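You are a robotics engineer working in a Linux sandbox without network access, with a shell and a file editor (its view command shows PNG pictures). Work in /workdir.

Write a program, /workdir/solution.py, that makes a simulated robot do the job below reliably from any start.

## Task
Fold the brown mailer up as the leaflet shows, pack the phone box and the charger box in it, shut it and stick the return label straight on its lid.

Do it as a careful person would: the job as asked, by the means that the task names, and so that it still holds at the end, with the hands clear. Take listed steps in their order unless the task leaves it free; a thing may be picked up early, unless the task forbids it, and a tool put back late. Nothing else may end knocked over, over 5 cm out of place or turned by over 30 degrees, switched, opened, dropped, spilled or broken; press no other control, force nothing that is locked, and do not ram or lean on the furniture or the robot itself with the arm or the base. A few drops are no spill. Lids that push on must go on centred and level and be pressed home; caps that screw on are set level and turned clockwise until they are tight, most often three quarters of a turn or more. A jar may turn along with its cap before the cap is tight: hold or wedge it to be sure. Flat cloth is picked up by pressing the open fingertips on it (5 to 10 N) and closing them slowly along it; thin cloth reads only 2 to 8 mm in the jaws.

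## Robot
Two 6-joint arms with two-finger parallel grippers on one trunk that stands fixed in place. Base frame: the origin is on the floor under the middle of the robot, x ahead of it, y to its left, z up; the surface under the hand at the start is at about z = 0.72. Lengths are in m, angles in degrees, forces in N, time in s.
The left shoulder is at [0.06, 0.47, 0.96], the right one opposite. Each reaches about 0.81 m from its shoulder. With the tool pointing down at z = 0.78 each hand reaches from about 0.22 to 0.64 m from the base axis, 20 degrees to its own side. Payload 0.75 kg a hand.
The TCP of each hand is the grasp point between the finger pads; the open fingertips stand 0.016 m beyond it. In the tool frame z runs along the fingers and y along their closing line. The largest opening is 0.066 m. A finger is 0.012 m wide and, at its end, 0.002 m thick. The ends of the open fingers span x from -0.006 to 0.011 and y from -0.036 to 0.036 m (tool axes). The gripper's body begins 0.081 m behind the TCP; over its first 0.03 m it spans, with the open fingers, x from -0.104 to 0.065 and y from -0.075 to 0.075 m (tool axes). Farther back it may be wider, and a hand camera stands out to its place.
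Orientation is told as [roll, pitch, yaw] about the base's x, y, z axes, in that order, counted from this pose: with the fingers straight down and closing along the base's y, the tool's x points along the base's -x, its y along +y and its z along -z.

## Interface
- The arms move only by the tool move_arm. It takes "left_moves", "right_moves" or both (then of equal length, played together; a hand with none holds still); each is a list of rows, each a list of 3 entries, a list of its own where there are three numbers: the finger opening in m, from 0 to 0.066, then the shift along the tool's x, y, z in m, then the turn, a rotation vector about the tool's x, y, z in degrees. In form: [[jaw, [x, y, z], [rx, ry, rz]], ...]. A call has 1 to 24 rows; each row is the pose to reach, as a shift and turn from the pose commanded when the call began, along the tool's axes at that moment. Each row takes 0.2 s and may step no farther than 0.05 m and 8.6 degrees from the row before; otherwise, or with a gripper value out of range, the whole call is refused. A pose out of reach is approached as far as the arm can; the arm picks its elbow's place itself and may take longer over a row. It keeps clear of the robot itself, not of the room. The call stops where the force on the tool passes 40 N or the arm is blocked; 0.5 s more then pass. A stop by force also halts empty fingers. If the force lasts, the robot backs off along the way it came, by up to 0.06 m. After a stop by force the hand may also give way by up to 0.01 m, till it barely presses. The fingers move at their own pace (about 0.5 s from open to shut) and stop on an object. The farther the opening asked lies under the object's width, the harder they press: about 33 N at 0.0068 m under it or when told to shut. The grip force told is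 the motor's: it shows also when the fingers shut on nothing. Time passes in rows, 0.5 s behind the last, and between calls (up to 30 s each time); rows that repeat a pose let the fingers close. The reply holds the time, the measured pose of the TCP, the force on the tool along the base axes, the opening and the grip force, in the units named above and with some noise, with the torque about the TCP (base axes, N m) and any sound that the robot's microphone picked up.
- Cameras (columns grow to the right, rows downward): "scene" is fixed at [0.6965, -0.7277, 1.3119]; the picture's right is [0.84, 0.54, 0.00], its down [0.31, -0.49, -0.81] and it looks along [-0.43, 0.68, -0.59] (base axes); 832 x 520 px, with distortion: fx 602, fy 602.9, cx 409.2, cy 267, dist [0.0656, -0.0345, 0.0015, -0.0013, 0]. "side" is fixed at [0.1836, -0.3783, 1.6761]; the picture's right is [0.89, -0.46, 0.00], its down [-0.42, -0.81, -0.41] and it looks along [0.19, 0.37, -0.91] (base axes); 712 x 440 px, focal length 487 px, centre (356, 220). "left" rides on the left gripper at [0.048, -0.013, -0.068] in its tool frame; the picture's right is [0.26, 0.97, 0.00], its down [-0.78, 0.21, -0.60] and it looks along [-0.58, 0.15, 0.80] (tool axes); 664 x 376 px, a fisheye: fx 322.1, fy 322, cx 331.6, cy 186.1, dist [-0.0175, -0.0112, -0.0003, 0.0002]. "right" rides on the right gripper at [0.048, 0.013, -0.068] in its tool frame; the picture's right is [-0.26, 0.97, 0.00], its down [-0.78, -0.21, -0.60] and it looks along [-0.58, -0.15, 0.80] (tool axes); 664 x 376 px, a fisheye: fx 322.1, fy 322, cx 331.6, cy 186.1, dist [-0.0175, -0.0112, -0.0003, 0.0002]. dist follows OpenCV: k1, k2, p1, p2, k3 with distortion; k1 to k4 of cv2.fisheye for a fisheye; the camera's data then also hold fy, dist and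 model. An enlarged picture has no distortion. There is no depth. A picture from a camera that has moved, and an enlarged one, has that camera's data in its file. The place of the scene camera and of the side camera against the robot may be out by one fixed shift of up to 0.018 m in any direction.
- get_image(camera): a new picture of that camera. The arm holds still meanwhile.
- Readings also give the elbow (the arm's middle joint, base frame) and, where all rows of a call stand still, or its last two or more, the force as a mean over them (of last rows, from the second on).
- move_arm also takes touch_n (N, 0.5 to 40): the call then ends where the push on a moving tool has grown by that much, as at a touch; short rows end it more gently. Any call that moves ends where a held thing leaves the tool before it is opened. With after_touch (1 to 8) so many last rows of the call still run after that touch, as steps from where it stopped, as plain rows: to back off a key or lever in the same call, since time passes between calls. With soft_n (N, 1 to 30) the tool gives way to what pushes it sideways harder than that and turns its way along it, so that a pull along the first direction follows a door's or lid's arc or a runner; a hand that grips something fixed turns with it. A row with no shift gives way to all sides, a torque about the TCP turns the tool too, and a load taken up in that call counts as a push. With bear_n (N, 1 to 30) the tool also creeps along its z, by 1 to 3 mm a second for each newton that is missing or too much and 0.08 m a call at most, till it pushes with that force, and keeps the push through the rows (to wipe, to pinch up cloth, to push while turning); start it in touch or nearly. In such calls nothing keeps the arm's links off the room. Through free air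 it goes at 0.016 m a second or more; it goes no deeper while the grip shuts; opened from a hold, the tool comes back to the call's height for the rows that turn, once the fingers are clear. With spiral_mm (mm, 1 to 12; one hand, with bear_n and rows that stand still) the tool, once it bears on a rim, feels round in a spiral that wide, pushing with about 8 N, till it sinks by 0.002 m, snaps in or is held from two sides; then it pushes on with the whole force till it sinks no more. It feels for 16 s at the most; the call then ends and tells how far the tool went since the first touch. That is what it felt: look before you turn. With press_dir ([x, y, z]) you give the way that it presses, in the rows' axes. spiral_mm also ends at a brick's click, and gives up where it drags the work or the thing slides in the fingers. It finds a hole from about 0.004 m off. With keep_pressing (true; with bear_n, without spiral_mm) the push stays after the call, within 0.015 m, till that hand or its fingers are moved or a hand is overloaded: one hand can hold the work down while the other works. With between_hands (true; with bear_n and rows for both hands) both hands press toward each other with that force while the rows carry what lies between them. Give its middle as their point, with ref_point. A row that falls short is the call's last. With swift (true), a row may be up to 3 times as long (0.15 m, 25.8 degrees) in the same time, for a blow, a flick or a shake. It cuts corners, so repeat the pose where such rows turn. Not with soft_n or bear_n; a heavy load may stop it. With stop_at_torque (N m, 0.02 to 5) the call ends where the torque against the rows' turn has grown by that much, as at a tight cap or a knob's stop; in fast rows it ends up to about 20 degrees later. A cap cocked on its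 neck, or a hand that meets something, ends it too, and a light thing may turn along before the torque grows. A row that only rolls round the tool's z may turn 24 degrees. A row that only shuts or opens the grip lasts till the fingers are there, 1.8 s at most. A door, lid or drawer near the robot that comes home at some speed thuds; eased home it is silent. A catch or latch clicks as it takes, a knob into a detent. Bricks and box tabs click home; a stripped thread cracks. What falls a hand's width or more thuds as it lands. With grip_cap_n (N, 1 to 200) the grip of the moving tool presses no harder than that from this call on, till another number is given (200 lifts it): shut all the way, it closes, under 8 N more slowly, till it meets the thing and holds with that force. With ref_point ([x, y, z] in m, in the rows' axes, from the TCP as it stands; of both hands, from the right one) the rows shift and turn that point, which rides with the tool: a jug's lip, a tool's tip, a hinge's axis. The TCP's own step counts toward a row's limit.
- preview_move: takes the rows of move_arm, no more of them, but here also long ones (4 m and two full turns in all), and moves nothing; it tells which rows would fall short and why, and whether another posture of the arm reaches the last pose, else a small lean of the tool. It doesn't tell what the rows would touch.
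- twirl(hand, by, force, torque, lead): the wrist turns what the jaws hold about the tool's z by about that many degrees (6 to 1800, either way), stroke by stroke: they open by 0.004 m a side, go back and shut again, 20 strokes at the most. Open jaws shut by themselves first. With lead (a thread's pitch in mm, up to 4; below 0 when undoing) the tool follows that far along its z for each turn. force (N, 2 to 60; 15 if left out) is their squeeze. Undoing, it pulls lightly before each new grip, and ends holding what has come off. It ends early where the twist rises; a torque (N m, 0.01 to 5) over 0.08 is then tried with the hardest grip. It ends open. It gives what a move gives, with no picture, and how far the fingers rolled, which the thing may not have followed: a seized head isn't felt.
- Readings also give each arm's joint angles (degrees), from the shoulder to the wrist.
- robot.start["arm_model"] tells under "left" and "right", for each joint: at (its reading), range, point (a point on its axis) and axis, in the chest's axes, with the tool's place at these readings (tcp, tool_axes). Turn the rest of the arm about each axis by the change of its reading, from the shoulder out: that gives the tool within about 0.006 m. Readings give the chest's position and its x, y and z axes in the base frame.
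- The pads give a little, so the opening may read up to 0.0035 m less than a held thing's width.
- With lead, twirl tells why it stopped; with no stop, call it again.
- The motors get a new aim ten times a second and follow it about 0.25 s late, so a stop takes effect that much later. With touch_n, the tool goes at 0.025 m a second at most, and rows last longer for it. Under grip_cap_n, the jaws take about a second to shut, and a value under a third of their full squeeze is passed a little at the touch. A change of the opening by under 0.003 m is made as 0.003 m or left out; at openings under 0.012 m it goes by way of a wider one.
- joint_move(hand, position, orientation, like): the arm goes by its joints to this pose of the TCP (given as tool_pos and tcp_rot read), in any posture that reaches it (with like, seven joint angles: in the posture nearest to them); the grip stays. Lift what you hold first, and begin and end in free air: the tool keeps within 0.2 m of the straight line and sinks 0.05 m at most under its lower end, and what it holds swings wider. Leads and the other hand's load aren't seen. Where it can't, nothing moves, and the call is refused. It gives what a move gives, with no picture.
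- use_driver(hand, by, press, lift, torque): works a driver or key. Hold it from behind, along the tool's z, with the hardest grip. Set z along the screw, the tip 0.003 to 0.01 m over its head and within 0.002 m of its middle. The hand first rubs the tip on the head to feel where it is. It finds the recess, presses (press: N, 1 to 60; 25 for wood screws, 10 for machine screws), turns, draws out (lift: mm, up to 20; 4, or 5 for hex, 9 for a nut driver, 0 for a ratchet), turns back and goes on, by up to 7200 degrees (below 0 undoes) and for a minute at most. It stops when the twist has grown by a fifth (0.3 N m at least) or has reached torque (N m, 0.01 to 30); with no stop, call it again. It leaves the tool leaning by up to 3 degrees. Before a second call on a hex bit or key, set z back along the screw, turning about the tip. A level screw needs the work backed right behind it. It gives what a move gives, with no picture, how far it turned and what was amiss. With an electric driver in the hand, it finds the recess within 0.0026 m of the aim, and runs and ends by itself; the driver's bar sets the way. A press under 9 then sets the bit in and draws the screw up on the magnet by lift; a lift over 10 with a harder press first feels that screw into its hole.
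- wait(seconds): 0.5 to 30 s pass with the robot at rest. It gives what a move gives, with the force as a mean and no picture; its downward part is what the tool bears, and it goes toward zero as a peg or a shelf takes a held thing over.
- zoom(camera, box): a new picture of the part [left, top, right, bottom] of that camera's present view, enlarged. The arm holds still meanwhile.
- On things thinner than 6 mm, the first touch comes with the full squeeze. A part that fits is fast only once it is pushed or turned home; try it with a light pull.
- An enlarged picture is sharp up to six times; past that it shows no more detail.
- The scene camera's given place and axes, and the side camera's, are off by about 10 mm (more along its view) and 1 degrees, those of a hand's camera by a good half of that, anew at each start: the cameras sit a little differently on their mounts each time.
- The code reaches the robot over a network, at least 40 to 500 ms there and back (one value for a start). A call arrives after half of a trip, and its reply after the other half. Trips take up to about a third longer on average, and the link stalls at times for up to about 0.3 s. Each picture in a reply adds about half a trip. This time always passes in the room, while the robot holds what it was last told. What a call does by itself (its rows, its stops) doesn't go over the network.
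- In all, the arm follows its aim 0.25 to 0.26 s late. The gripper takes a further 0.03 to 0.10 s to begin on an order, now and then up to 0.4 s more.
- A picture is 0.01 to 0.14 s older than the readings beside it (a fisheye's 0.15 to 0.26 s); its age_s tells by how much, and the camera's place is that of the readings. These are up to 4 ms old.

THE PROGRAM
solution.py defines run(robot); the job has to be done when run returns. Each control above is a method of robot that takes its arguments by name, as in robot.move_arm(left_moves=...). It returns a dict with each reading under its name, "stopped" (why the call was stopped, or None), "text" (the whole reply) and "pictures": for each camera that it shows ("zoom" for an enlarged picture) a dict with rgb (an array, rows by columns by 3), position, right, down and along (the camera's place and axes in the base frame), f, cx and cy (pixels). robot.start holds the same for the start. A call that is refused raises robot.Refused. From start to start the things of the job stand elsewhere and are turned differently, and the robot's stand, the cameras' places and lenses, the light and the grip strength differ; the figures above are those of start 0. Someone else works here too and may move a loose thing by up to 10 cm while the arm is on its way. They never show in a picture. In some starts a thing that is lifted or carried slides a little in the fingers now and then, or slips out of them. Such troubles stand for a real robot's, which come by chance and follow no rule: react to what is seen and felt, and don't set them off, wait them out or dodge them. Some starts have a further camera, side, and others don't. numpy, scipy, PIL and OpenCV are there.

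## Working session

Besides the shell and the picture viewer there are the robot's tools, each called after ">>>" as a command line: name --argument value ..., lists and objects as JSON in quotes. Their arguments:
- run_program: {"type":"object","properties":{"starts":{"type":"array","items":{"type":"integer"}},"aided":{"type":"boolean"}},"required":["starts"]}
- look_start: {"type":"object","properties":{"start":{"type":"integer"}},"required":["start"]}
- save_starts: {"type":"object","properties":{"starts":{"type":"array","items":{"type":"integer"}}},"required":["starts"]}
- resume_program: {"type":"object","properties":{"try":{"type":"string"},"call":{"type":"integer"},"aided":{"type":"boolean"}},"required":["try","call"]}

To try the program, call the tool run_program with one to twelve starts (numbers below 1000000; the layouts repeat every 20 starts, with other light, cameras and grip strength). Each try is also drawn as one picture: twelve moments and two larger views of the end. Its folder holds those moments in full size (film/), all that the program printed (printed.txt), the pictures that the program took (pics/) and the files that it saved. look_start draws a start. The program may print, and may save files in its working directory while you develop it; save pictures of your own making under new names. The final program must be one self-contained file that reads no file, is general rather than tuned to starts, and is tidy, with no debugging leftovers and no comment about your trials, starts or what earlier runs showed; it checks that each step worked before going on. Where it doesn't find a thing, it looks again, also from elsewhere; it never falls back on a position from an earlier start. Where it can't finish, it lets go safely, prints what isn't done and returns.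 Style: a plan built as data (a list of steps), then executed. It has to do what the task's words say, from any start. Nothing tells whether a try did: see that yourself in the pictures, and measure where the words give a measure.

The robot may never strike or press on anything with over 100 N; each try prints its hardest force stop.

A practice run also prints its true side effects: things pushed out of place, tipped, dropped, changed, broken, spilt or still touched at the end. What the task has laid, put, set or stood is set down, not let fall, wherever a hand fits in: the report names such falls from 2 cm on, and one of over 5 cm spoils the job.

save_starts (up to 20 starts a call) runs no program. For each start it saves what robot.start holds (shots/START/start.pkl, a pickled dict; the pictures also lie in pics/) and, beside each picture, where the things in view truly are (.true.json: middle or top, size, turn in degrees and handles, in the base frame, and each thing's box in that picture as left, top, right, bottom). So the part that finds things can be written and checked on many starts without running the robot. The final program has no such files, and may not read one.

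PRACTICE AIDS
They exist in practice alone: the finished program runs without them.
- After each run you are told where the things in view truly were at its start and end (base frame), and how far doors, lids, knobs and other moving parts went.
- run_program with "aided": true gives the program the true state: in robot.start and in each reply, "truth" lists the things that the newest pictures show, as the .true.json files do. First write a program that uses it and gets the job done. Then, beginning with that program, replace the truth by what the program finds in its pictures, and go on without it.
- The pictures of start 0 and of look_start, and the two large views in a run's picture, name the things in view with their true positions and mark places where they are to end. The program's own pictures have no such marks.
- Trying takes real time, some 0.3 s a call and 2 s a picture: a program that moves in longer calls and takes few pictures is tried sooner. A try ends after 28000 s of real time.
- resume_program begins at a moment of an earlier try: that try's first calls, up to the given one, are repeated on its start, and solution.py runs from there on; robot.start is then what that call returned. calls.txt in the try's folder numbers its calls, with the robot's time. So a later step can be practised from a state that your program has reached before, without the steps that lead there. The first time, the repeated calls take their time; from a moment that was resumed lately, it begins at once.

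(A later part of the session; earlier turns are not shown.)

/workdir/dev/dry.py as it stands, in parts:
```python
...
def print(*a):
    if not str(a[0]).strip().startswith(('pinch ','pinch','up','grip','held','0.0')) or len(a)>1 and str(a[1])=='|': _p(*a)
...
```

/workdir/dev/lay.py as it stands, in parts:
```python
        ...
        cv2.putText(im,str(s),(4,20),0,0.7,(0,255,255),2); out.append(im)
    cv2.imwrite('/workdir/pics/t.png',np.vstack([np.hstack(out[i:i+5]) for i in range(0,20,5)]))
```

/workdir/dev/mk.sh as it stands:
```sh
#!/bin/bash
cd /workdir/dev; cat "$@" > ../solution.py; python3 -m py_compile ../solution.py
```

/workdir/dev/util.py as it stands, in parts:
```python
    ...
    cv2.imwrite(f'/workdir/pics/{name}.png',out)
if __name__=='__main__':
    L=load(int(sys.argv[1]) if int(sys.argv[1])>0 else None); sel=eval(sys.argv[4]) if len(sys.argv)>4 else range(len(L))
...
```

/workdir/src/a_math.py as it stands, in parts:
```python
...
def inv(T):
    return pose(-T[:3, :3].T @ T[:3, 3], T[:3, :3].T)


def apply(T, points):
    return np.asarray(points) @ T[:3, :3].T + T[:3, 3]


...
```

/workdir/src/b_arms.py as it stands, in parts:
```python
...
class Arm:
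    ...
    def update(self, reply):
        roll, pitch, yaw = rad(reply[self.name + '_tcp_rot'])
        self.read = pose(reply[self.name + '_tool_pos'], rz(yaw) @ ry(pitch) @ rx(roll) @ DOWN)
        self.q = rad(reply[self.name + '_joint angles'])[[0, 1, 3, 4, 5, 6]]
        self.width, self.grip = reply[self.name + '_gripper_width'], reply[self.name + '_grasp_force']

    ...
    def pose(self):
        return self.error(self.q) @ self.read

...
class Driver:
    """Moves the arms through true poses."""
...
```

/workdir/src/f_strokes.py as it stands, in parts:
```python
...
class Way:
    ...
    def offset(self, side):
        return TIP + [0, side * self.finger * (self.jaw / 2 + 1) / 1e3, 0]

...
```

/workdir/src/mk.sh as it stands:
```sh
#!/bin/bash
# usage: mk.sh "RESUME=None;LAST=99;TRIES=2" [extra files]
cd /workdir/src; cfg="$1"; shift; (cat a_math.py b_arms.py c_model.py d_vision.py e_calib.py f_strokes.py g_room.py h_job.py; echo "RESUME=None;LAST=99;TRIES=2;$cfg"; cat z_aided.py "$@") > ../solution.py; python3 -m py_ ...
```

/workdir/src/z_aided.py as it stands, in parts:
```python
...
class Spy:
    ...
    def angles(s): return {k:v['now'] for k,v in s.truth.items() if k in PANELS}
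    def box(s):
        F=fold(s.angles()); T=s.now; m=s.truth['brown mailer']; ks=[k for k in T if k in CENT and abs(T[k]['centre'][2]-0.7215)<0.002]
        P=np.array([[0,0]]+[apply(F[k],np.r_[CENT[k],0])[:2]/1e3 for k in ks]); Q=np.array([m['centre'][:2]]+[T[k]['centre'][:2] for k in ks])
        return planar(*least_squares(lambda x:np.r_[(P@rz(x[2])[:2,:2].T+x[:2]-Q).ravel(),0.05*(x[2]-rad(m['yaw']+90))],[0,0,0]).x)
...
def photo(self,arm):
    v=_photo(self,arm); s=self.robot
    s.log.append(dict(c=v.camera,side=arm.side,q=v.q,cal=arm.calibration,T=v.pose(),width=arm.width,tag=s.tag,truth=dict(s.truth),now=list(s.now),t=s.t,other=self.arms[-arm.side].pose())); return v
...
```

View /workdir/runs/059_start4/film.png

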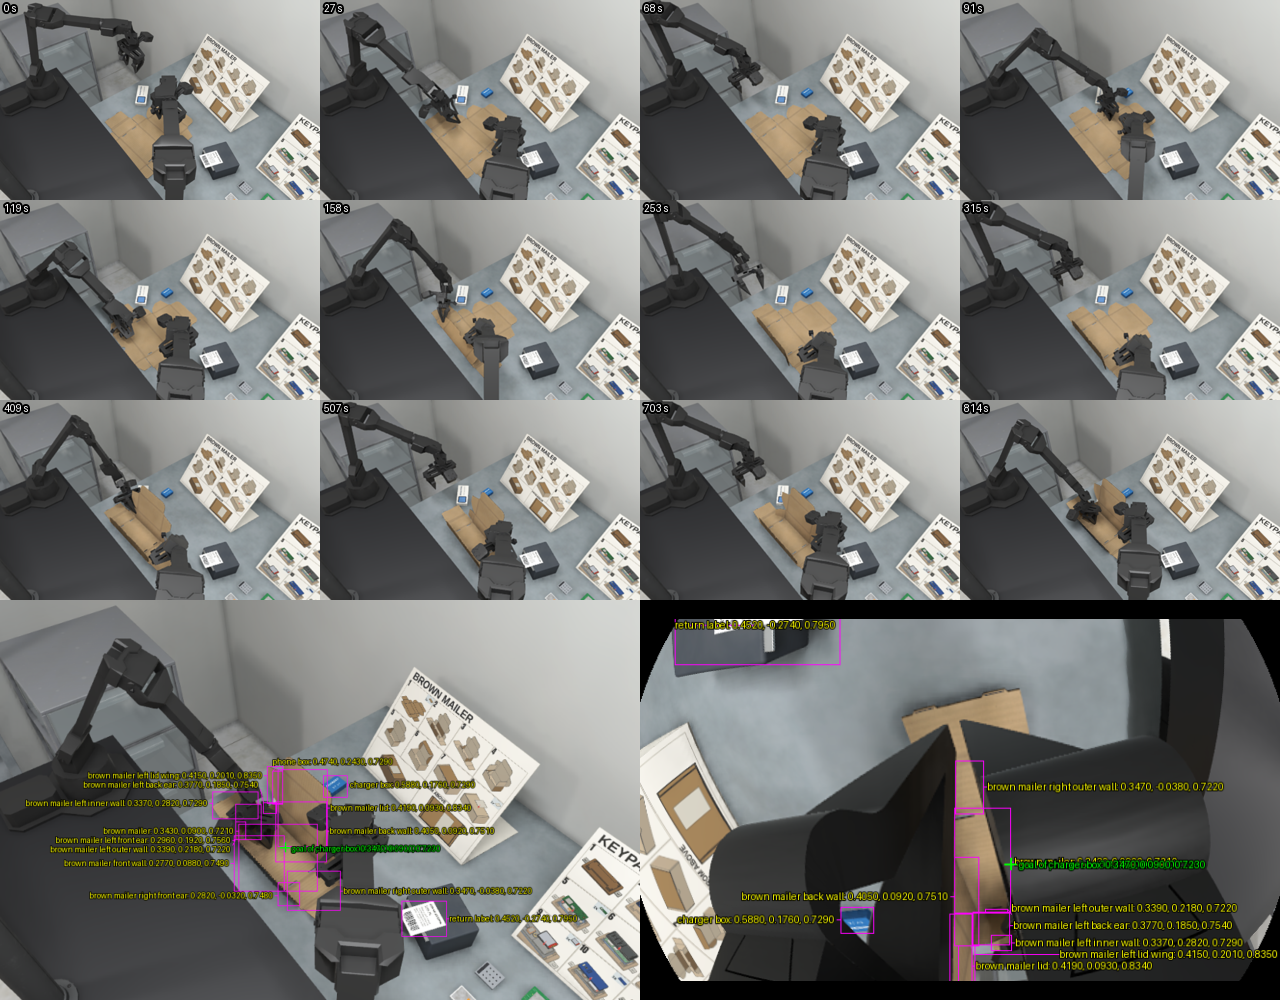

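```bash
cd /workdir/dev; cat util.py; cat > sheet.py <<'E'
import sys,pickle,glob,numpy as np,cv2
def load(run): return pickle.load(open(glob.glob(f'/workdir/runs/{int(run):03d}_*/log.pkl')[0] if '_' not in str(run) else f'/workdir/runs/{run}/log.pkl','rb'))
def sheet(ims,cols,w,out='/workdir/pics/t.png'):
    ims=[cv2.resize(i,(w,int(w*ims[0].shape[0]/ims[0].shape[1])),interpolation=cv2.INTER_AREA) for i in ims]
    while len(ims)%cols: ims.append(np.zeros_like(ims[0]))
    cv2.imwrite(out,np.vstack([np.hstack(ims[i:i+cols]) for i in range(0,len(ims),cols)])[...,::-1])
if __name__=='__main__':
    L=load(sys.argv[1])
    if len(sys.argv)==2:
        print(' | '.join(f"{i}:{'LR'[e['side']<0]}{'*' if e.get('look') else ''} {e['t']:.0f}" for i,e in enumerate(L)))
    else:
        ims=[]
        for i in eval(sys.argv[4]):
            im=L[i]['c']['rgb'].copy(); cv2.putText(im,f"{i} {'LR'[L[i]['side']<0]} {L[i]['t']:.0f}",(5,25),0,0.8,(255,255,0),2); ims.append(im)
        sheet(ims,int(sys.argv[2]),int(sys.argv[3]))
E
python3 sheet.py 59
```

```text
import glob,pickle,cv2,numpy as np,sys
def rundir(k=None):
    ds=sorted(glob.glob('/workdir/runs/*'))
    return ds[-1] if k is None else [d for d in ds if int(d.split('/')[-1].split('_')[0])==k][0]
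def load(k=None): return pickle.load(open(glob.glob(rundir(k)+'/**/log.pkl',recursive=True)[0],'rb'))
def sheet(ims,cols,w,name='t',gamma=0.75,labels=None):
    h=int(w*min(0.63,max(i.shape[0]/i.shape[1] for i in ims))); out=np.zeros((h*((len(ims)+cols-1)//cols),w*cols,3),np.uint8)
    for i,im in enumerate(ims):
        im=cv2.resize(im,(w,int(w*im.shape[0]/im.shape[1])),interpolation=cv2.INTER_AREA); im=np.ascontiguousarray((255*(im/255.)**gamma).astype(np.uint8)[...,::-1])
        cv2.putText(im,str(labels[i] if labels else i),(4,18),0,0.55,(0,255,255),2)
        im=im[max(0,(len(im)-h)//2):][:h]; out[i//cols*h:i//cols*h+im.shape[0],i%cols*w:i%cols*w+w]=im
    cv2.imwrite(f'/workdir/pics/{name}.png',out)
if __name__=='__main__':
    L=load(int(sys.argv[1]) if int(sys.argv[1])>0 else None); sel=eval(sys.argv[4]) if len(sys.argv)>4 else range(len(L))
    sel=[i for i in sel if i<len(L)]
    sheet([L[i]['c']['rgb'] for i in sel],int(sys.argv[2]),int(sys.argv[3]),labels=[f"{i} {L[i]['tag']}" for i in sel]); print(len(L))
0:L 7 | 1:L 11 | 2:L 14 | 3:L 16 | 4:L 20 | 5:L 23 | 6:L 27 | 7:L 33 | 8:R 37 | 9:R 41 | 10:R 43 | 11:R 46 | 12:R 50 | 13:R 53 | 14:R 57 | 15:R 62 | 16:L* 69 | 17:R* 69 | 18:L 72 | 19:L 74 | 20:R 76 | 21:L* 105 | 22:R* 105 | 23:L* 128 | 24:R* 128 | 25:L* 196 | 26:R* 196 | 27:L* 260 | 28:R* 260 | 29:L* 288 | 30:R* 288 | 31:L* 310 | 32:R* 310 | 33:L* 382 | 34:R* 382 | 35:L* 450 | 36:R* 450 | 37:L* 471 | 38:R* 471 | 39:L* 504 | 40:R* 504 | 41:L* 524 | 42:R* 524 | 43:L* 554 | 44:R* 554 | 45:L* 580 | 46:R* 580 | 47:L* 646 | 48:R* 646 | 49:L* 673 | 50:R* 673 | 51:L* 703 | 52:R* 703 | 53:L* 764 | 54:R* 764 | 55:L* 799 | 56:R* 799 | 57:L 811 | 58:R 811
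```

```bash
cd /workdir/dev; python3 sheet.py 59 3 500 "[23,24,25,26,39,40,47,48,55,56,57,58]"
```

```text
(no output)
```

View /workdir/pics/t.png

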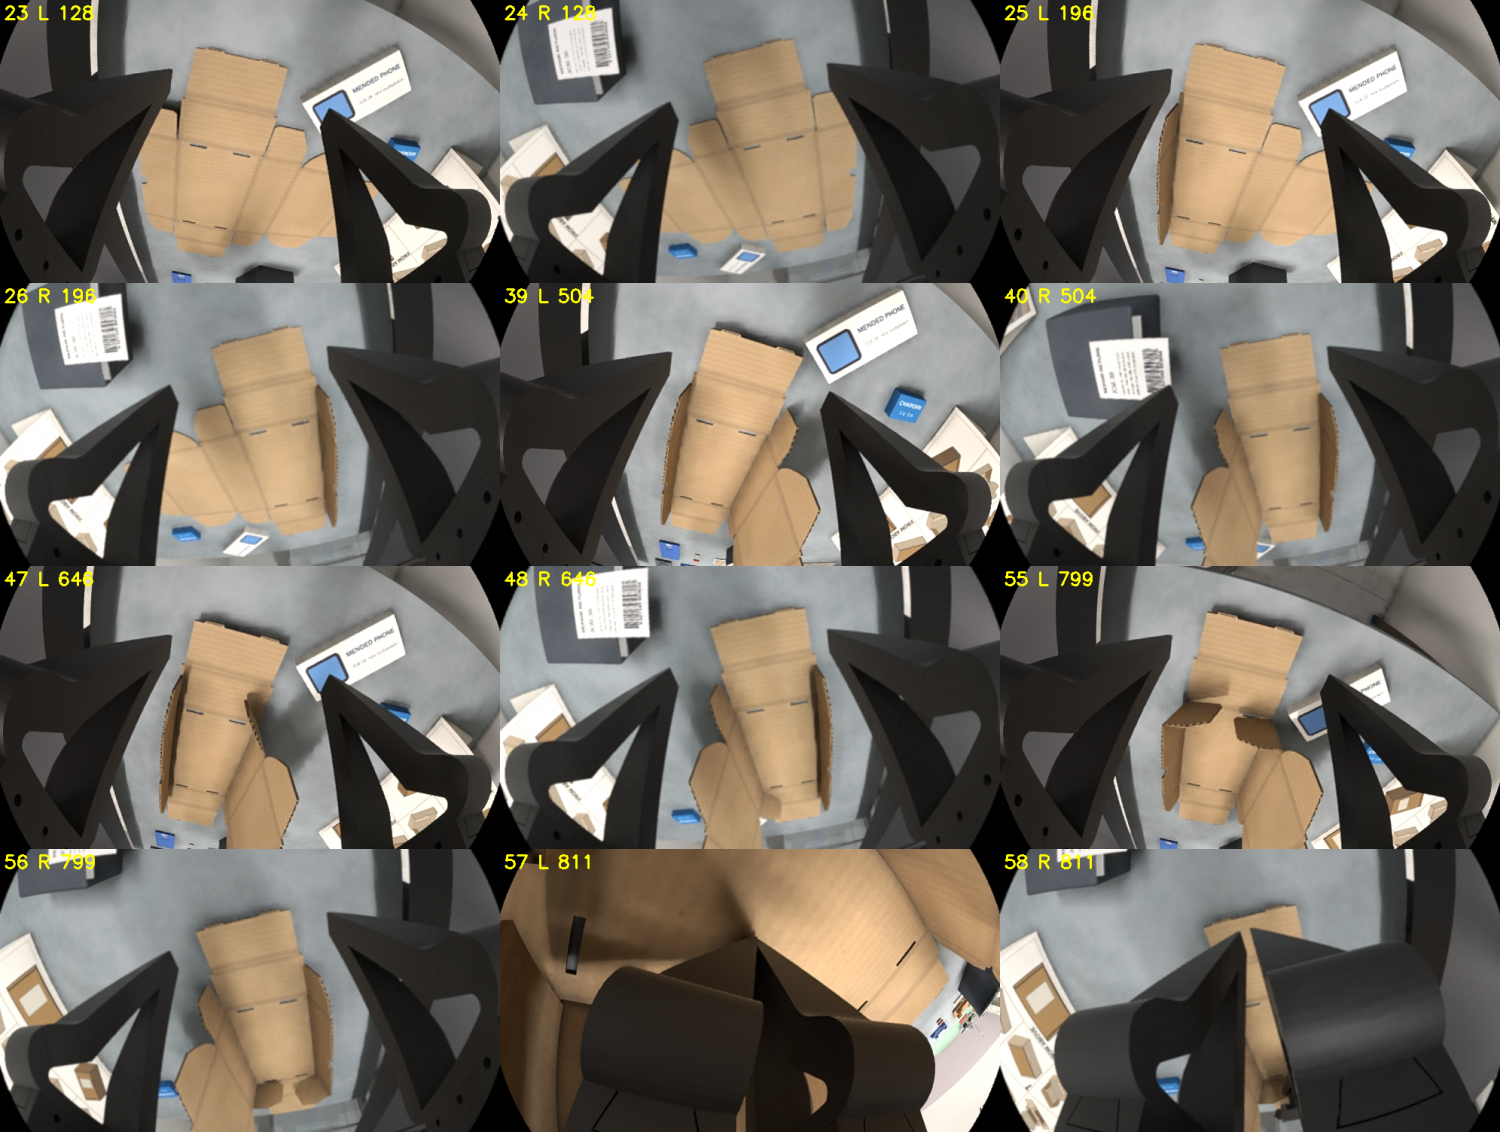

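```bash
cd /workdir/src; cat >> z_aided.py <<'E'

TRACE=globals().get('TRACE')
if TRACE:
    _go=Driver.do_go; _last={}
    def traced(self,arms,frame,*ways,**o):
        s=self.robot
        if not TRACE(s,arms,ways,o): return _go(self,arms,frame,*ways,**o)
        for k,w in enumerate(ways):
            _go(self,arms,frame,w,**{**o,'hold':o.get('hold',0) if k==len(ways)-1 else 0}); a=arms[0]; s.get_image(camera='scene'); self.photo(a)
            A={k:v for k,v in s.angles().items() if abs(v-_last.get(k,-99))>2}; _last.update(A)
            tip=apply(inv(s.dB@s.box())@a.pose(),w.offset(a.side))*1e3*[1,a.side,1]
            print(f'   #{len(s.log)-1} {a.name[0]} {w.p.round()} miss{(tip-w.p).round()} w{a.width*1e3:.0f}',' '.join(f'{k}={v:.0f}' for k,v in A.items()))
    Driver.do_go=traced
E
./mk.sh "RESUME=(59,5);LAST=5;TRIES=1;TRACE=lambda s,arms,ways,o:len(arms)==1 and arms[0].side==1 and ways[-1].p[2]<70"; grep -n "^24[2-5] " ../runs/059_start4/calls.txt
```

```text
242:242 524.1 s get_image
243:243 524.5 s get_image
244:244 526.4 s move_arm
245:245 528.6 s joint_move
```

>>> resume_program --try "059_start4" --call 243 --aided true

```text
start 4: the program ran to its end; ended at 686 s after 145 calls; force stops 0; side effects: none; picture: runs/060_start4/film.png
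truly, at the start (base frame, m): brown mailer middle [0.294, 0.004, 0.721], turned -84.0 degrees; phone box middle [0.471, 0.245, 0.729], turned 47.0 degrees; brown mailer inside top [0.298, 0.004, 0.723], turned -84.0 degrees; charger box middle [0.588, 0.176, 0.729], turned 5.0 degrees; return label middle [0.452, -0.274, 0.795], turned -110.0 degrees; brown mailer right outer wall middle [0.307, -0.124, 0.721], turned to -0.0 degrees (shut 90.0, open 0.0); brown mailer right wall top middle [0.31, -0.157, 0.721], turned to 0.0 degrees (shut 90.0, open 0.0); brown mailer right back ear middle [0.39, -0.107, 0.721], turned to 0.0 degrees (shut 90.0, open 0.0); brown mailer right inner wall middle [0.314, -0.189, 0.721], turned to 0.0 degrees (shut 90.0, open 0.0); brown mailer right front ear middle [0.222, -0.124, 0.721], turned to -0.0 degrees (shut 90.0, open 0.0); brown mailer left back ear middle [0.367, 0.131, 0.721], turned to 0.0 degrees (shut 90.0, open 0.0); brown mailer left lid wing middle [0.454, 0.129, 0.721], turned to 0.0 degrees (shut 90.0, open 0.0); brown mailer back wall middle [0.38, 0.012, 0.721], turned to -0.0 degrees (shut 90.0, open 0.0); brown mailer right lid wing middle [0.476, -0.088, 0.721], turned to 0.0 degrees (shut 90.0, open 0.0); brown mailer left inner wall middle [0.275, 0.196, 0.721], turned to 0.0 degrees (shut 90.0, open 0.0); brown mailer left wall top middle [0.278, 0.164, 0.721], turned to 0.0 degrees (shut 90.0, open 0.0)
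truly, at the end (base frame, m): brown mailer middle [0.329, 0.022, 0.721], turned -83.0 degrees; phone box middle [0.474, 0.243, 0.729], turned 50.0 degrees; brown mailer inside top [0.333, 0.022, 0.723], turned -83.0 degrees; charger box middle [0.588, 0.176, 0.729], turned 5.0 degrees; return label middle [0.452, -0.274, 0.795], turned -110.0 degrees; brown mailer left lid wing middle [0.384, 0.138, 0.836], turned to 1.3 degrees (shut 90.0, open 0.0); brown mailer right lid wing middle [0.409, -0.078, 0.836], turned to -1.2 degrees (shut 90.0, open 0.0); brown mailer left inner wall middle [0.308, 0.213, 0.728], turned to 13.3 degrees (shut 90.0, open 0.0); brown mailer right inner wall middle [0.351, -0.169, 0.728], turned to 12.5 degrees (shut 90.0, open 0.0); brown mailer left back ear middle [0.361, 0.141, 0.751], turned to 36.1 degrees (shut 90.0, open 0.0); brown mailer left wall top middle [0.311, 0.182, 0.722], turned to 0.2 degrees (shut 90.0, open 0.0); brown mailer right wall top middle [0.348, -0.138, 0.722], turned to 0.1 degrees (shut 90.0, open 0.0); brown mailer right front ear middle [0.282, -0.104, 0.749], turned to 1.7 degrees (shut 90.0, open 0.0); brown mailer left outer wall middle [0.315, 0.149, 0.722], turned to 0.0 degrees (shut 90.0, open 0.0); brown mailer left front ear middle [0.253, 0.134, 0.749], turned to -2.9 degrees (shut 90.0, open 0.0); brown mailer right back ear middle [0.406, -0.09, 0.749], turned to -9.0 degrees (shut 90.0, open 0.0)
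truly, parts that move: brown mailer right outer wall turns from 90 (shut) to 0 (open) degrees: -0 at the start, -1.1 to 0.6 on the way, 0.1 at the end; brown mailer right wall top turns from 90 (shut) to 0 (open) degrees: 0 at the start, -1.4 to 5.1 on the way, 0.1 at the end; brown mailer right back ear turns from 90 (shut) to 0 (open) degrees: 0 at the start, -9.2 to 0.6 on the way, -9 at the end; brown mailer right inner wall turns from 90 (shut) to 0 (open) degrees: 0 at the start, -1.5 to 34.4 on the way, 12.5 at the end; brown mailer right front ear turns from 90 (shut) to 0 (open) degrees: -0 at the start, -31.5 to 2.2 on the way, 1.7 at the end; brown mailer left back ear turns from 90 (shut) to 0 (open) degrees: 0 at the start, -41.2 to 79.2 on the way, 36.1 at the end; brown mailer left lid wing turns from 90 (shut) to 0 (open) degrees: 0 at the start, -5.2 to 8.9 on the way, 1.3 at the end; brown mailer back wall turns from 90 (shut) to 0 (open) degrees: -0 at the start, -0 to 145.2 on the way, 84.5 at the end
5 fold the left ears in @1
  plan 20 opt0 [0.335 0.02 ] 4 tow=0 gap 22 margin 9 lee 22
  555s front=79 | moved [ 7. -9.] -6.0
  plan 39 opt0 [0.335 0.02 ] 4 tow=0 gap 22 margin 9 lee 22
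  581s  | moved [ 2. -3.] -3.0
  plan 42 opt0 [0.341 0.016] 0 tow=None gap 2 margin 29 lee 20
   #4 l [ 74. 175.  56.] miss[ 0.  1. -2.] w4 outerR=0 topR=0 back_earR=-9 innerR=12 front_earR=2 back_earL=-9 wingL=0 back=77 wingR=-1 innerL=13 topL=0 outerL=0 front=79 front_earL=-0 lid=-0 tuck=-0
   #5 l [ 80. 134.  28.] miss[7. 6. 1.] w4 back_earL=-16
   #6 l [ 60. 131.  26.] miss[13. 12.  7.] w7 back_earL=-5 back=84
   #7 l [ 41. 127.  29.] miss[-11.  -7.  -2.] w22 back_earL=50 back=93
   #8 l [ 28. 116.  33.] miss[-17.  -9.  -2.] w38 back_earL=79 back=90
   #9 l [ 22. 100.  37.] miss[-15.  -6.  -2.] w47 back_earL=60 back=84
   #10 l [23. 86. 33.] miss[-6.  1. -4.] w47 back_earL=42 back=80
   #11 l [30. 74. 26.] miss[-7.  2. -5.] w36 back=92
   #12 l [40. 66. 22.] miss[-5.  7. -7.] w24 
   #13 l [47. 65. 21.] miss[-4.  7. -8.] w16 back_earL=36 wingL=-3
   #14 l [43. 65. 21.] miss[-0.  7. -8.] w16 
   #15 l [37. 66. 22.] miss[ -1.   5. -10.] w22 
   #16 l [27. 74. 24.] miss[  1.  -1. -12.] w30 wingL=-5
   #17 l [21. 84. 26.] miss[  3. -10.  -3.] w33 wingL=-1
   #18 l [21. 94. 28.] miss[ -1. -14.  -3.] w46 back=86
   #19 l [-74. 169.  63.] miss[27.  5. -1.] w3 wingL=1
   #20 l [-80. 134.  28.] miss[25.  4. -0.] w3 front_earL=-2
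   #21 l [-62. 131.  22.] miss[24.  3. -1.] w7 
   #22 l [-41. 127.  26.] miss[25.  1.  1.] w22 
   #23 l [-28. 116.  31.] miss[22. -1.  1.] w38 
   #24 l [-22. 100.  36.] miss[21. -1.  1.] w48 
   #25 l [-23.  86.  33.] miss[19. -0. -1.] w48 
   #26 l [-30.  74.  26.] miss[18.  1. -1.] w33 
   #27 l [-41.  67.  22.] miss[17.  1. -1.] w18 
   #28 l [-48.  65.  22.] miss[17.  2. -2.] w11 
   #29 l [-41.  65.  22.] miss[18.  2. -1.] w11 
   #30 l [-34.  67.  22.] miss[17.  0. -1.] w18 
   #31 l [-26.  74.  24.] miss[18.  0.  0.] w26 
   #32 l [-21.  84.  26.] miss[18. -1.  0.] w31 
   #33 l [-21.  94.  28.] miss[19. -2.  0.] w46 
  685s back=84 front_earL=-3 back_earL=36 | moved [-9.  4.] 6.0
FAILED fold the left ears in
real 129
```

```bash
cd /workdir/dev; python3 sheet.py 60 3 480 "[4,5,6,7,8,9,10,11,13]"
```

```text
(no output)
```

View /workdir/pics/t.png

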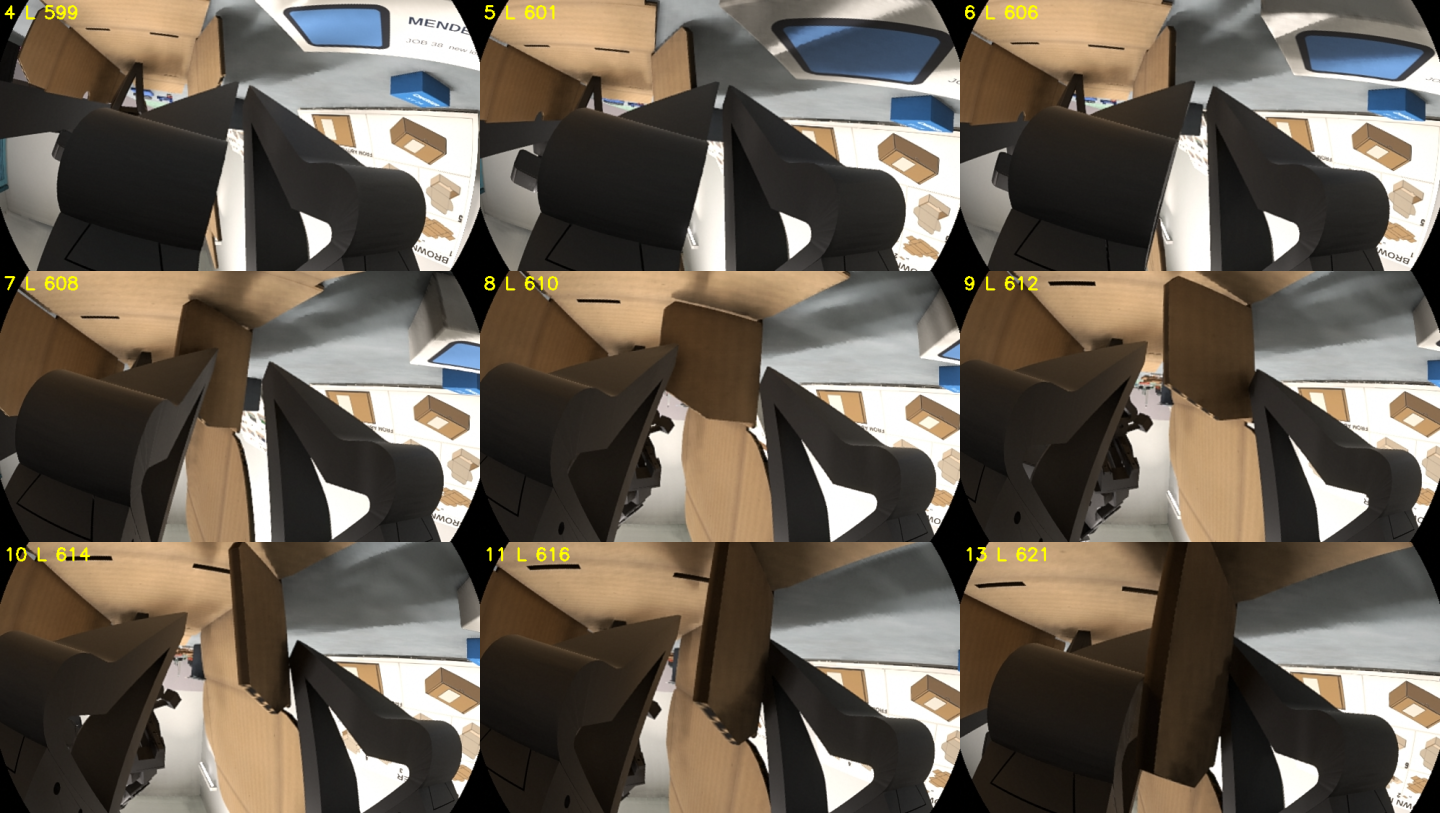

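```bash
cd /workdir/runs; ls | tr '\n' ' '; echo; grep -il "outer" */printed.txt | head -30 | tr '\n' ' '; echo; for r in 03[2-9]* 04[0-5]*; do echo "== $r"; cut -c1-150 $r/printed.txt | grep -i -E "front=|back=|front |back " | tail -4; done | head -80
```

```text
002_start0 003_start10 004_start0 005_start19 006_start19 007_start19 008_start19 009_start19 010_start19 011_start19 012_start19 013_start19 014_start19 015_start19 016_start19 017_start19 018_start19 019_start19 020_start19 021_start19 022_start19 023_start19 024_start16 025_start16 026_start16 027_start16 028_start16 029_start16 030_start16 031_start16 032_start16 033_start16 034_start16 035_start16 036_start16 037_start16 038_start16 039_start16 040_start16 041_start16 042_start16 043_start16 044_start16 045_start16 046_start16 047_start16 048_start16 049_start16 050_start16 051_start16 052_start16 053_start16 054_start16 055_start16 056_start16 057_start0 058_start0 058_start2 058_start4 059_start4 060_start4 
016_start19/printed.txt 018_start19/printed.txt 020_start19/printed.txt 021_start19/printed.txt 030_start16/printed.txt 031_start16/printed.txt 034_start16/printed.txt 038_start16/printed.txt 039_start16/printed.txt 040_start16/printed.txt 041_start16/printed.txt 042_start16/printed.txt 043_start16/printed.txt 046_start16/printed.txt 047_start16/printed.txt 048_start16/printed.txt 049_start16/printed.txt 050_start16/printed.txt 051_start16/printed.txt 052_start16/printed.txt 053_start16/printed.txt 060_start4/printed.txt 
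== 032_start16
pinched front_earR=-2 front_earL=3 back_earL=14 front=78 | moved [ 1.  -4.3] 1.2
grip [ 83.4 111.2  15.9] 0.0019 back_earL=43 front=78 front_earR=-2 | moved [0.3 0. ] 0.0
top [ 42.6 110.1  28. ] 0.0038 back_earL=-19 front_earL=3 back=143 front_earR=-2 | moved [ 2.3 -3.1] -0.2
back front_earL=3 front_earR=-2 back_earR=-3 | moved [-1.3  1.2] -3.1
== 033_start16
== 034_start16
grip [ 85.2 109.8  15.4] 0.0019 back_earL=43 front=77 front_earR=-2 | moved [0.6 0.2] -0.2
top [ 42.8 109.   28.3] 0.0038 back_earL=-20 front_earL=3 back=143 front_earR=-2 | moved [ 2.8 -2.2] -0.7
dwelt back_earL=-24 outerL=3 front_earL=4 back=146 front_earR=-2 | moved [ 1.5 -1.2] -0.8
back front_earL=3 front_earR=-2 back_earR=-11 | moved [0.2 1.2] -3.3
== 035_start16
back ear [64.5 75.4 17.7] back_earL=6 front=76 back=81 wingL=-2 front_earR=-2 back_earR=-11 innerL=10 | moved [ 1.6 -0.2] -0.9
rest front=76 back=86 front_earR=-2 back_earR=-11 front_earL=3 innerL=10 | moved [ 2.4 -1.3] -1.6
front ear [-54.6  65.1  20.2] front_earL=170 front=79 back=86 front_earR=-2 back_earR=-11 back_earL=3 | moved [ 2.4 -1.1] -1.6
rest front=75 back=86 front_earR=-2 back_earR=-11 front_earL=88 innerL=10 | moved [ 2.4 -1.3] -1.6
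== 036_start16
[-26.  60.  34.] [-23.3  60.4  34.8] front_earL=90 back_earL=86 front=75 back=79 front_earR=-2 innerL=11 | moved [-0. -0.] -0.0
[-26.  72.  24.] [-23.2  72.1  24.5] front_earL=90 back_earL=86 front=75 back=79 front_earR=-2 innerL=11 | moved [-0. -0.] -0.0
[-26.  86.  18.] [-22.1  85.9  18.7] front_earL=91 back_earL=86 front=75 back=79 front_earR=-2 innerL=11 | moved [-0. -0.] -0.0
squeezed 0.0019 front_earL=90 back_earL=86 front=75 back=79 front_earR=-2 innerL=11 | moved [-0. -0.] -0.0
== 037_start16
back ear [64.3 75.6 19.4] back_earR=172 front_earL=96 front=75 back_earL=83 back=84 innerR=10 | moved [ 3.6 -0.1] 1.6
rest front_earL=96 front=75 back_earL=83 back=87 back_earR=96 innerR=10 | moved [4.  0.1] 1.8
front ear [-53.8  67.   21.2] front_earR=168 front_earL=96 front=82 back_earL=83 back=87 back_earR=96 | moved [ 3.6 -0.1] 1.6
rest front_earL=96 front=76 back_earL=83 back=87 front_earR=94 back_earR=96 | moved [4.  0.1] 1.8
== 038_start16
lifted [-23.9  52.6  74.2] innerL=29 front_earR=94 front=76 topL=51 back_earR=96 front_earL=97 back=84 outerL=92 back_earL=105 | moved [-0.1  0.6] -0.
squeezed 0.0084 innerL=123 topL=56 front=79 | moved [-0.2 -0.1] 0.1
== 039_start16
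squeezed [-26.5  76.9  30.4] 0.0206 13.7 innerL=112 front=77 | moved [-0.1 -0.4] -0.0
down [-25.6  78.7  26.6] 0.0191 [-3.8  5.4 16.2] topL=51 front=79 | moved [-0.1 -0.4] -0.0
down [-24.   87.6  15.1] 0.0092 [-4.3  7.7 12.9] innerL=121 topL=58 front=81 | moved [-0.2 -0.4] 0.1
done front=78 topL=31 innerL=71 front_earL=87 | moved [-0.1 -0.4] -0.1
== 040_start16
top [ 42.4 106.2  30.5] 0.004 back_earL=-18 back=144 | moved [-0.6 -5.1] -4.5
dwelt back_earL=-22 outerL=3 front_earL=2 back=146 | moved [-0.6 -5. ] -4.5
returned back_earL=2 topL=4 back=92 | moved [10.1 -7.1] -2.3
back back_earR=-10 | moved [10. -6.] -2.3
== 041_start16
rest back=81 | moved [2.5 0.4] 1.1
front ear [-51.9  69.5  21.1] front_earR=166 front=86 back_earR=92 | moved [3.  0.2] 1.4
rest front=80 front_earR=88 | moved [2.7 0.4] 1.3
down [-23.4  87.7  26.2] 0.0084 [-8.4 11.3 28. ] front=82 | moved [-0.4 -1.2] 0.2
== 042_start16
lifted [-23.7  53.5  75.5] innerL=29 front_earR=88 front=80 topL=46 back_earR=92 front_earL=106 back=80 outerL=93 back_earL=105 | moved [-0.2 -0.2] 0.
[89. 12.] [88.2  9.9] 0.0101 outerL=90 innerL=114 topL=65 front=82 back=82 | moved [-0.2  0.1] 0.3
== 043_start16
free back_earL=-2 front_earL=-4 back=88 | moved [-2.8  2.7] -3.5
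top [ 41.5 108.3  29.8] 0.004 back_earL=-33 outerL=3 back=149 back_earR=-31 | moved [-5.6 -3.4] -1.4
free back_earL=-5 front_earL=-4 back=88 | moved [-0.   2.2] -3.6
back front_earR=-23 back_earR=-15 | moved [-0.   2.2] -3.6
== 044_start16
rest back=82 back_earL=89 | moved [ 0.1 -0.5] -0.0
front ear [-45.   69.7  20. ] front_earL=172 front=77 | moved [ 9.2 -4.8] -5.2
back ear [64.1 75.1 18.9] back_earR=172 | moved [3.  0.4] 1.4
rest back=84 back_earR=93 | moved [2.8 0.9] 1.7
== 045_start16
```

```bash
cd /workdir/runs; for r in 043* 045* 046* 047* 048*; do echo "== $r"; cut -c1-170 $r/printed.txt | tail -14; done
```

```text
== 043_start16
pinch 0.0615 7.1 [85.5 84.5  3.7] [ 85.9 147.9   1.4]
  up 0.0575 6.0
pinched back_earL=14 | moved [ 0.9 -2.2] 0.4
swing 295.5 [  14.   25.  121. -120.  -73.  145.] [  15.   24.  120. -120.  -73.  144.] None
top [ 41.7 109.6  28.4] 0.0025 back_earL=-27 outerL=2 back=145 | moved [-0.1 -1.1] -1.7
free front_earL=-3 back=79 front_earR=-23 | moved [ 5.5 -0.8] -1.3
top [ 42.2 110.3  28.6] 0.0021 back_earL=-28 outerL=2 back=146 | moved [-2.6 -3.7] -0.6
free front_earL=-3 back=87 | moved [-8.4  1.8] -5.1
top [ 41.8 106.7  30.6] 0.0042 back_earL=-29 back=148 back_earR=-28 | moved [-8.  -6.2] -2.4
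free back_earL=-2 front_earL=-4 back=88 | moved [-2.8  2.7] -3.5
top [ 41.5 108.3  29.8] 0.004 back_earL=-33 outerL=3 back=149 back_earR=-31 | moved [-5.6 -3.4] -1.4
free back_earL=-5 front_earL=-4 back=88 | moved [-0.   2.2] -3.6
back front_earR=-23 back_earR=-15 | moved [-0.   2.2] -3.6
end front_earL=-4 front_earR=-23 back_earR=-15 back_earL=-5 | moved [ 0. -0.] -0.0
== 045_start16
[  6 152  61] [  7 152  61] [86, 88] [ 1 -1] -1
[-52 130  28] [-52 129  27] [93, 15] [ 1 -1] -1
[-30 116  26] [-29 117  24] [94, 41] [ 5 -4] -3
[-23  96  24] [-20  99  20] [92, 86] [ 6 -4] -3
[-24  84  23] [-20  86  21] [87, 112] [ 6 -4] -3
[-30  74  22] [-26  76  20] [84, 135] [ 6 -4] -3
[-41  67  22] [-37  70  20] [80, 158] [ 6 -4] -3
[-48  65  22] [-42  66  21] [81, 169] [ 6 -4] -3
[-41  67  22] [-38  66  21] [80, 161] [ 6 -4] -3
[-30  74  22] [-29  74  19] [80, 138] [ 6 -4] -3
[-24  84  23] [-23  83  22] [80, 117] [ 6 -4] -3
[-23  96  24] [-22  95  24] [80, 93] [ 6 -4] -3
[-23 114  42] [-22 112  40] [80, 93] [ 6 -4] -3
[-23 145  73] [-23 145  74] [80, 93] [ 6 -4] -3
== 046_start16
swing 564.9 [  42.   13.  114.   24.   39. -138.] [  42.   14.  115.   23.   38. -137.] None
swing 577.1 [  18.   11.  132. -115.  -51.  -27.] [  19.   10.  132. -115.  -50.  -27.] None
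lifted [-25.3  53.5  75.7] innerL=35 topL=45 outerL=90 | moved [ 0.2 -0.2] -0.1
rest innerL=17 topL=20 outerL=46 | moved [ 0.2 -0.2] -0.1
[84. 79.] [86.8 78.3] 0.0533 topL=30 innerL=21 outerL=88 | moved [ 0.2 -0.2] -0.1
[75. 65.] [78.  64.2] 0.0506 topL=67 outerL=90 innerL=32 | moved [ 0.2 -0.2] -0.1
[70. 56.] [75.6 50.4] 0.0441 topL=98 back_earL=91 | moved [ 0.2 -0.2] -0.1
[68. 45.] [72.1 40.5] 0.0384 innerL=42 | moved [ 0.2 -0.2] -0.1
[69. 34.] [72.8 30.4] 0.0321 innerL=54 back_earL=90 | moved [ 0.2 -0.2] -0.1
[74. 23.] [74.4 20.9] 0.0269 innerL=62 | moved [ 0.2 -0.2] -0.1
[81. 15.] [75.3 20. ] 0.0231  | moved [0.3 0.8] -0.1
[89. 12.] [79.8 19.6] 0.0181 innerL=89 topL=79 | moved [0.2 0.3] -0.1
hard [-28.5  89.3  18.8] 0.0082 32.7 innerL=109 topL=72 back=87 | moved [ 0.2 -0.2] -0.1
done innerL=100 | moved [0.2 0.1] -0.1
== 047_start16
swing 663.0 [  30.   18.  119. -113.  -46.  -18.] [  30.   17.  119. -113.  -45.  -19.] None
lifted [-23.1  53.2  75.9] innerR=29 topR=48 back=88 outerR=90 | moved [-0.1 -2.1] -0.3
rest innerR=13 topR=23 outerR=46 | moved [-0.1 -2.1] -0.3
  new {'left_mean force': '[-2.78, 2.18, 26.06]', 'right_mean force': '[-4.57, -5.98, 4.49]'}
[74. 24.] [75.6 24.1] 0.026 innerR=57 outerR=89 topR=98 back_earR=90 | moved [-0.1 -2.1] -0.3
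[81. 26.] [80.5 25.8] 0.0208 front_earR=89 innerR=63 | moved [-0.1 -2.1] -0.3
  new {'stopped in row 4 (right hand)': 'the held thing left the tool; the commanded pose is now the '}
  ! 690.0 ['stopped in row 4 (right hand): the held thing left the tool; the commanded pose is now the measured one']
[89. 28.] [90.1 29. ] 0.0113 innerR=107 topR=70 | moved [ 0.9 -3.1] -0.3
hard [-23.3  91.7  31.4] 0.0084 29.9 topR=73 | moved [ 2.9 -2.2] 0.7
done front_earL=90 innerR=102 | moved [ 2.9 -2.2] 0.7
swing 707.8 [ 45.  19. 102.   9.  54. -53.] [ 44.  19. 102.   9.  54. -53.] None
seat [-3.1 97.5 65.6] topR=78 wingR=-3 | moved [0. 0.] -0.0
seated innerR=101 | moved [-1.  0.] 1.0
== 048_start16
down [ 8.6 -1.6 15.2]  | moved [ 5.  -0.2] -0.0
put  | moved [-7.9  3.3] 1.0
[0.2625 0.2882 0.0079] {'name': 'phone box', 'centre': [0.598, 0.348, 0.729], 'size': [0.132, 0.058, 0.018], 'yaw': 113.0, 'tilt': 0, 'foot_top_z': [0.72, 0.738]}
grip 0 0.0389 32.7
held 0.0389 33.5
down [-1.7 -3.3 30.7]  | moved [ 2.  -0.1] 0.0
put  | moved [ 4.  -0.2] 0.0
[-0.0045 -0.0043  0.0109]
0.0019 0.0019
gripped back_earL=90 | moved [ 1.  -0.1] 0.0
folded wingL=95 wingR=95 | moved [ 2.  -0.1] 0.0
leant lid=41 | moved [5.  0.7] 0.0
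free wingL=69 wingR=54 lid=18 | moved [5.1 1.7] -1.0
end  | moved [5.1 1.7] -1.0
```

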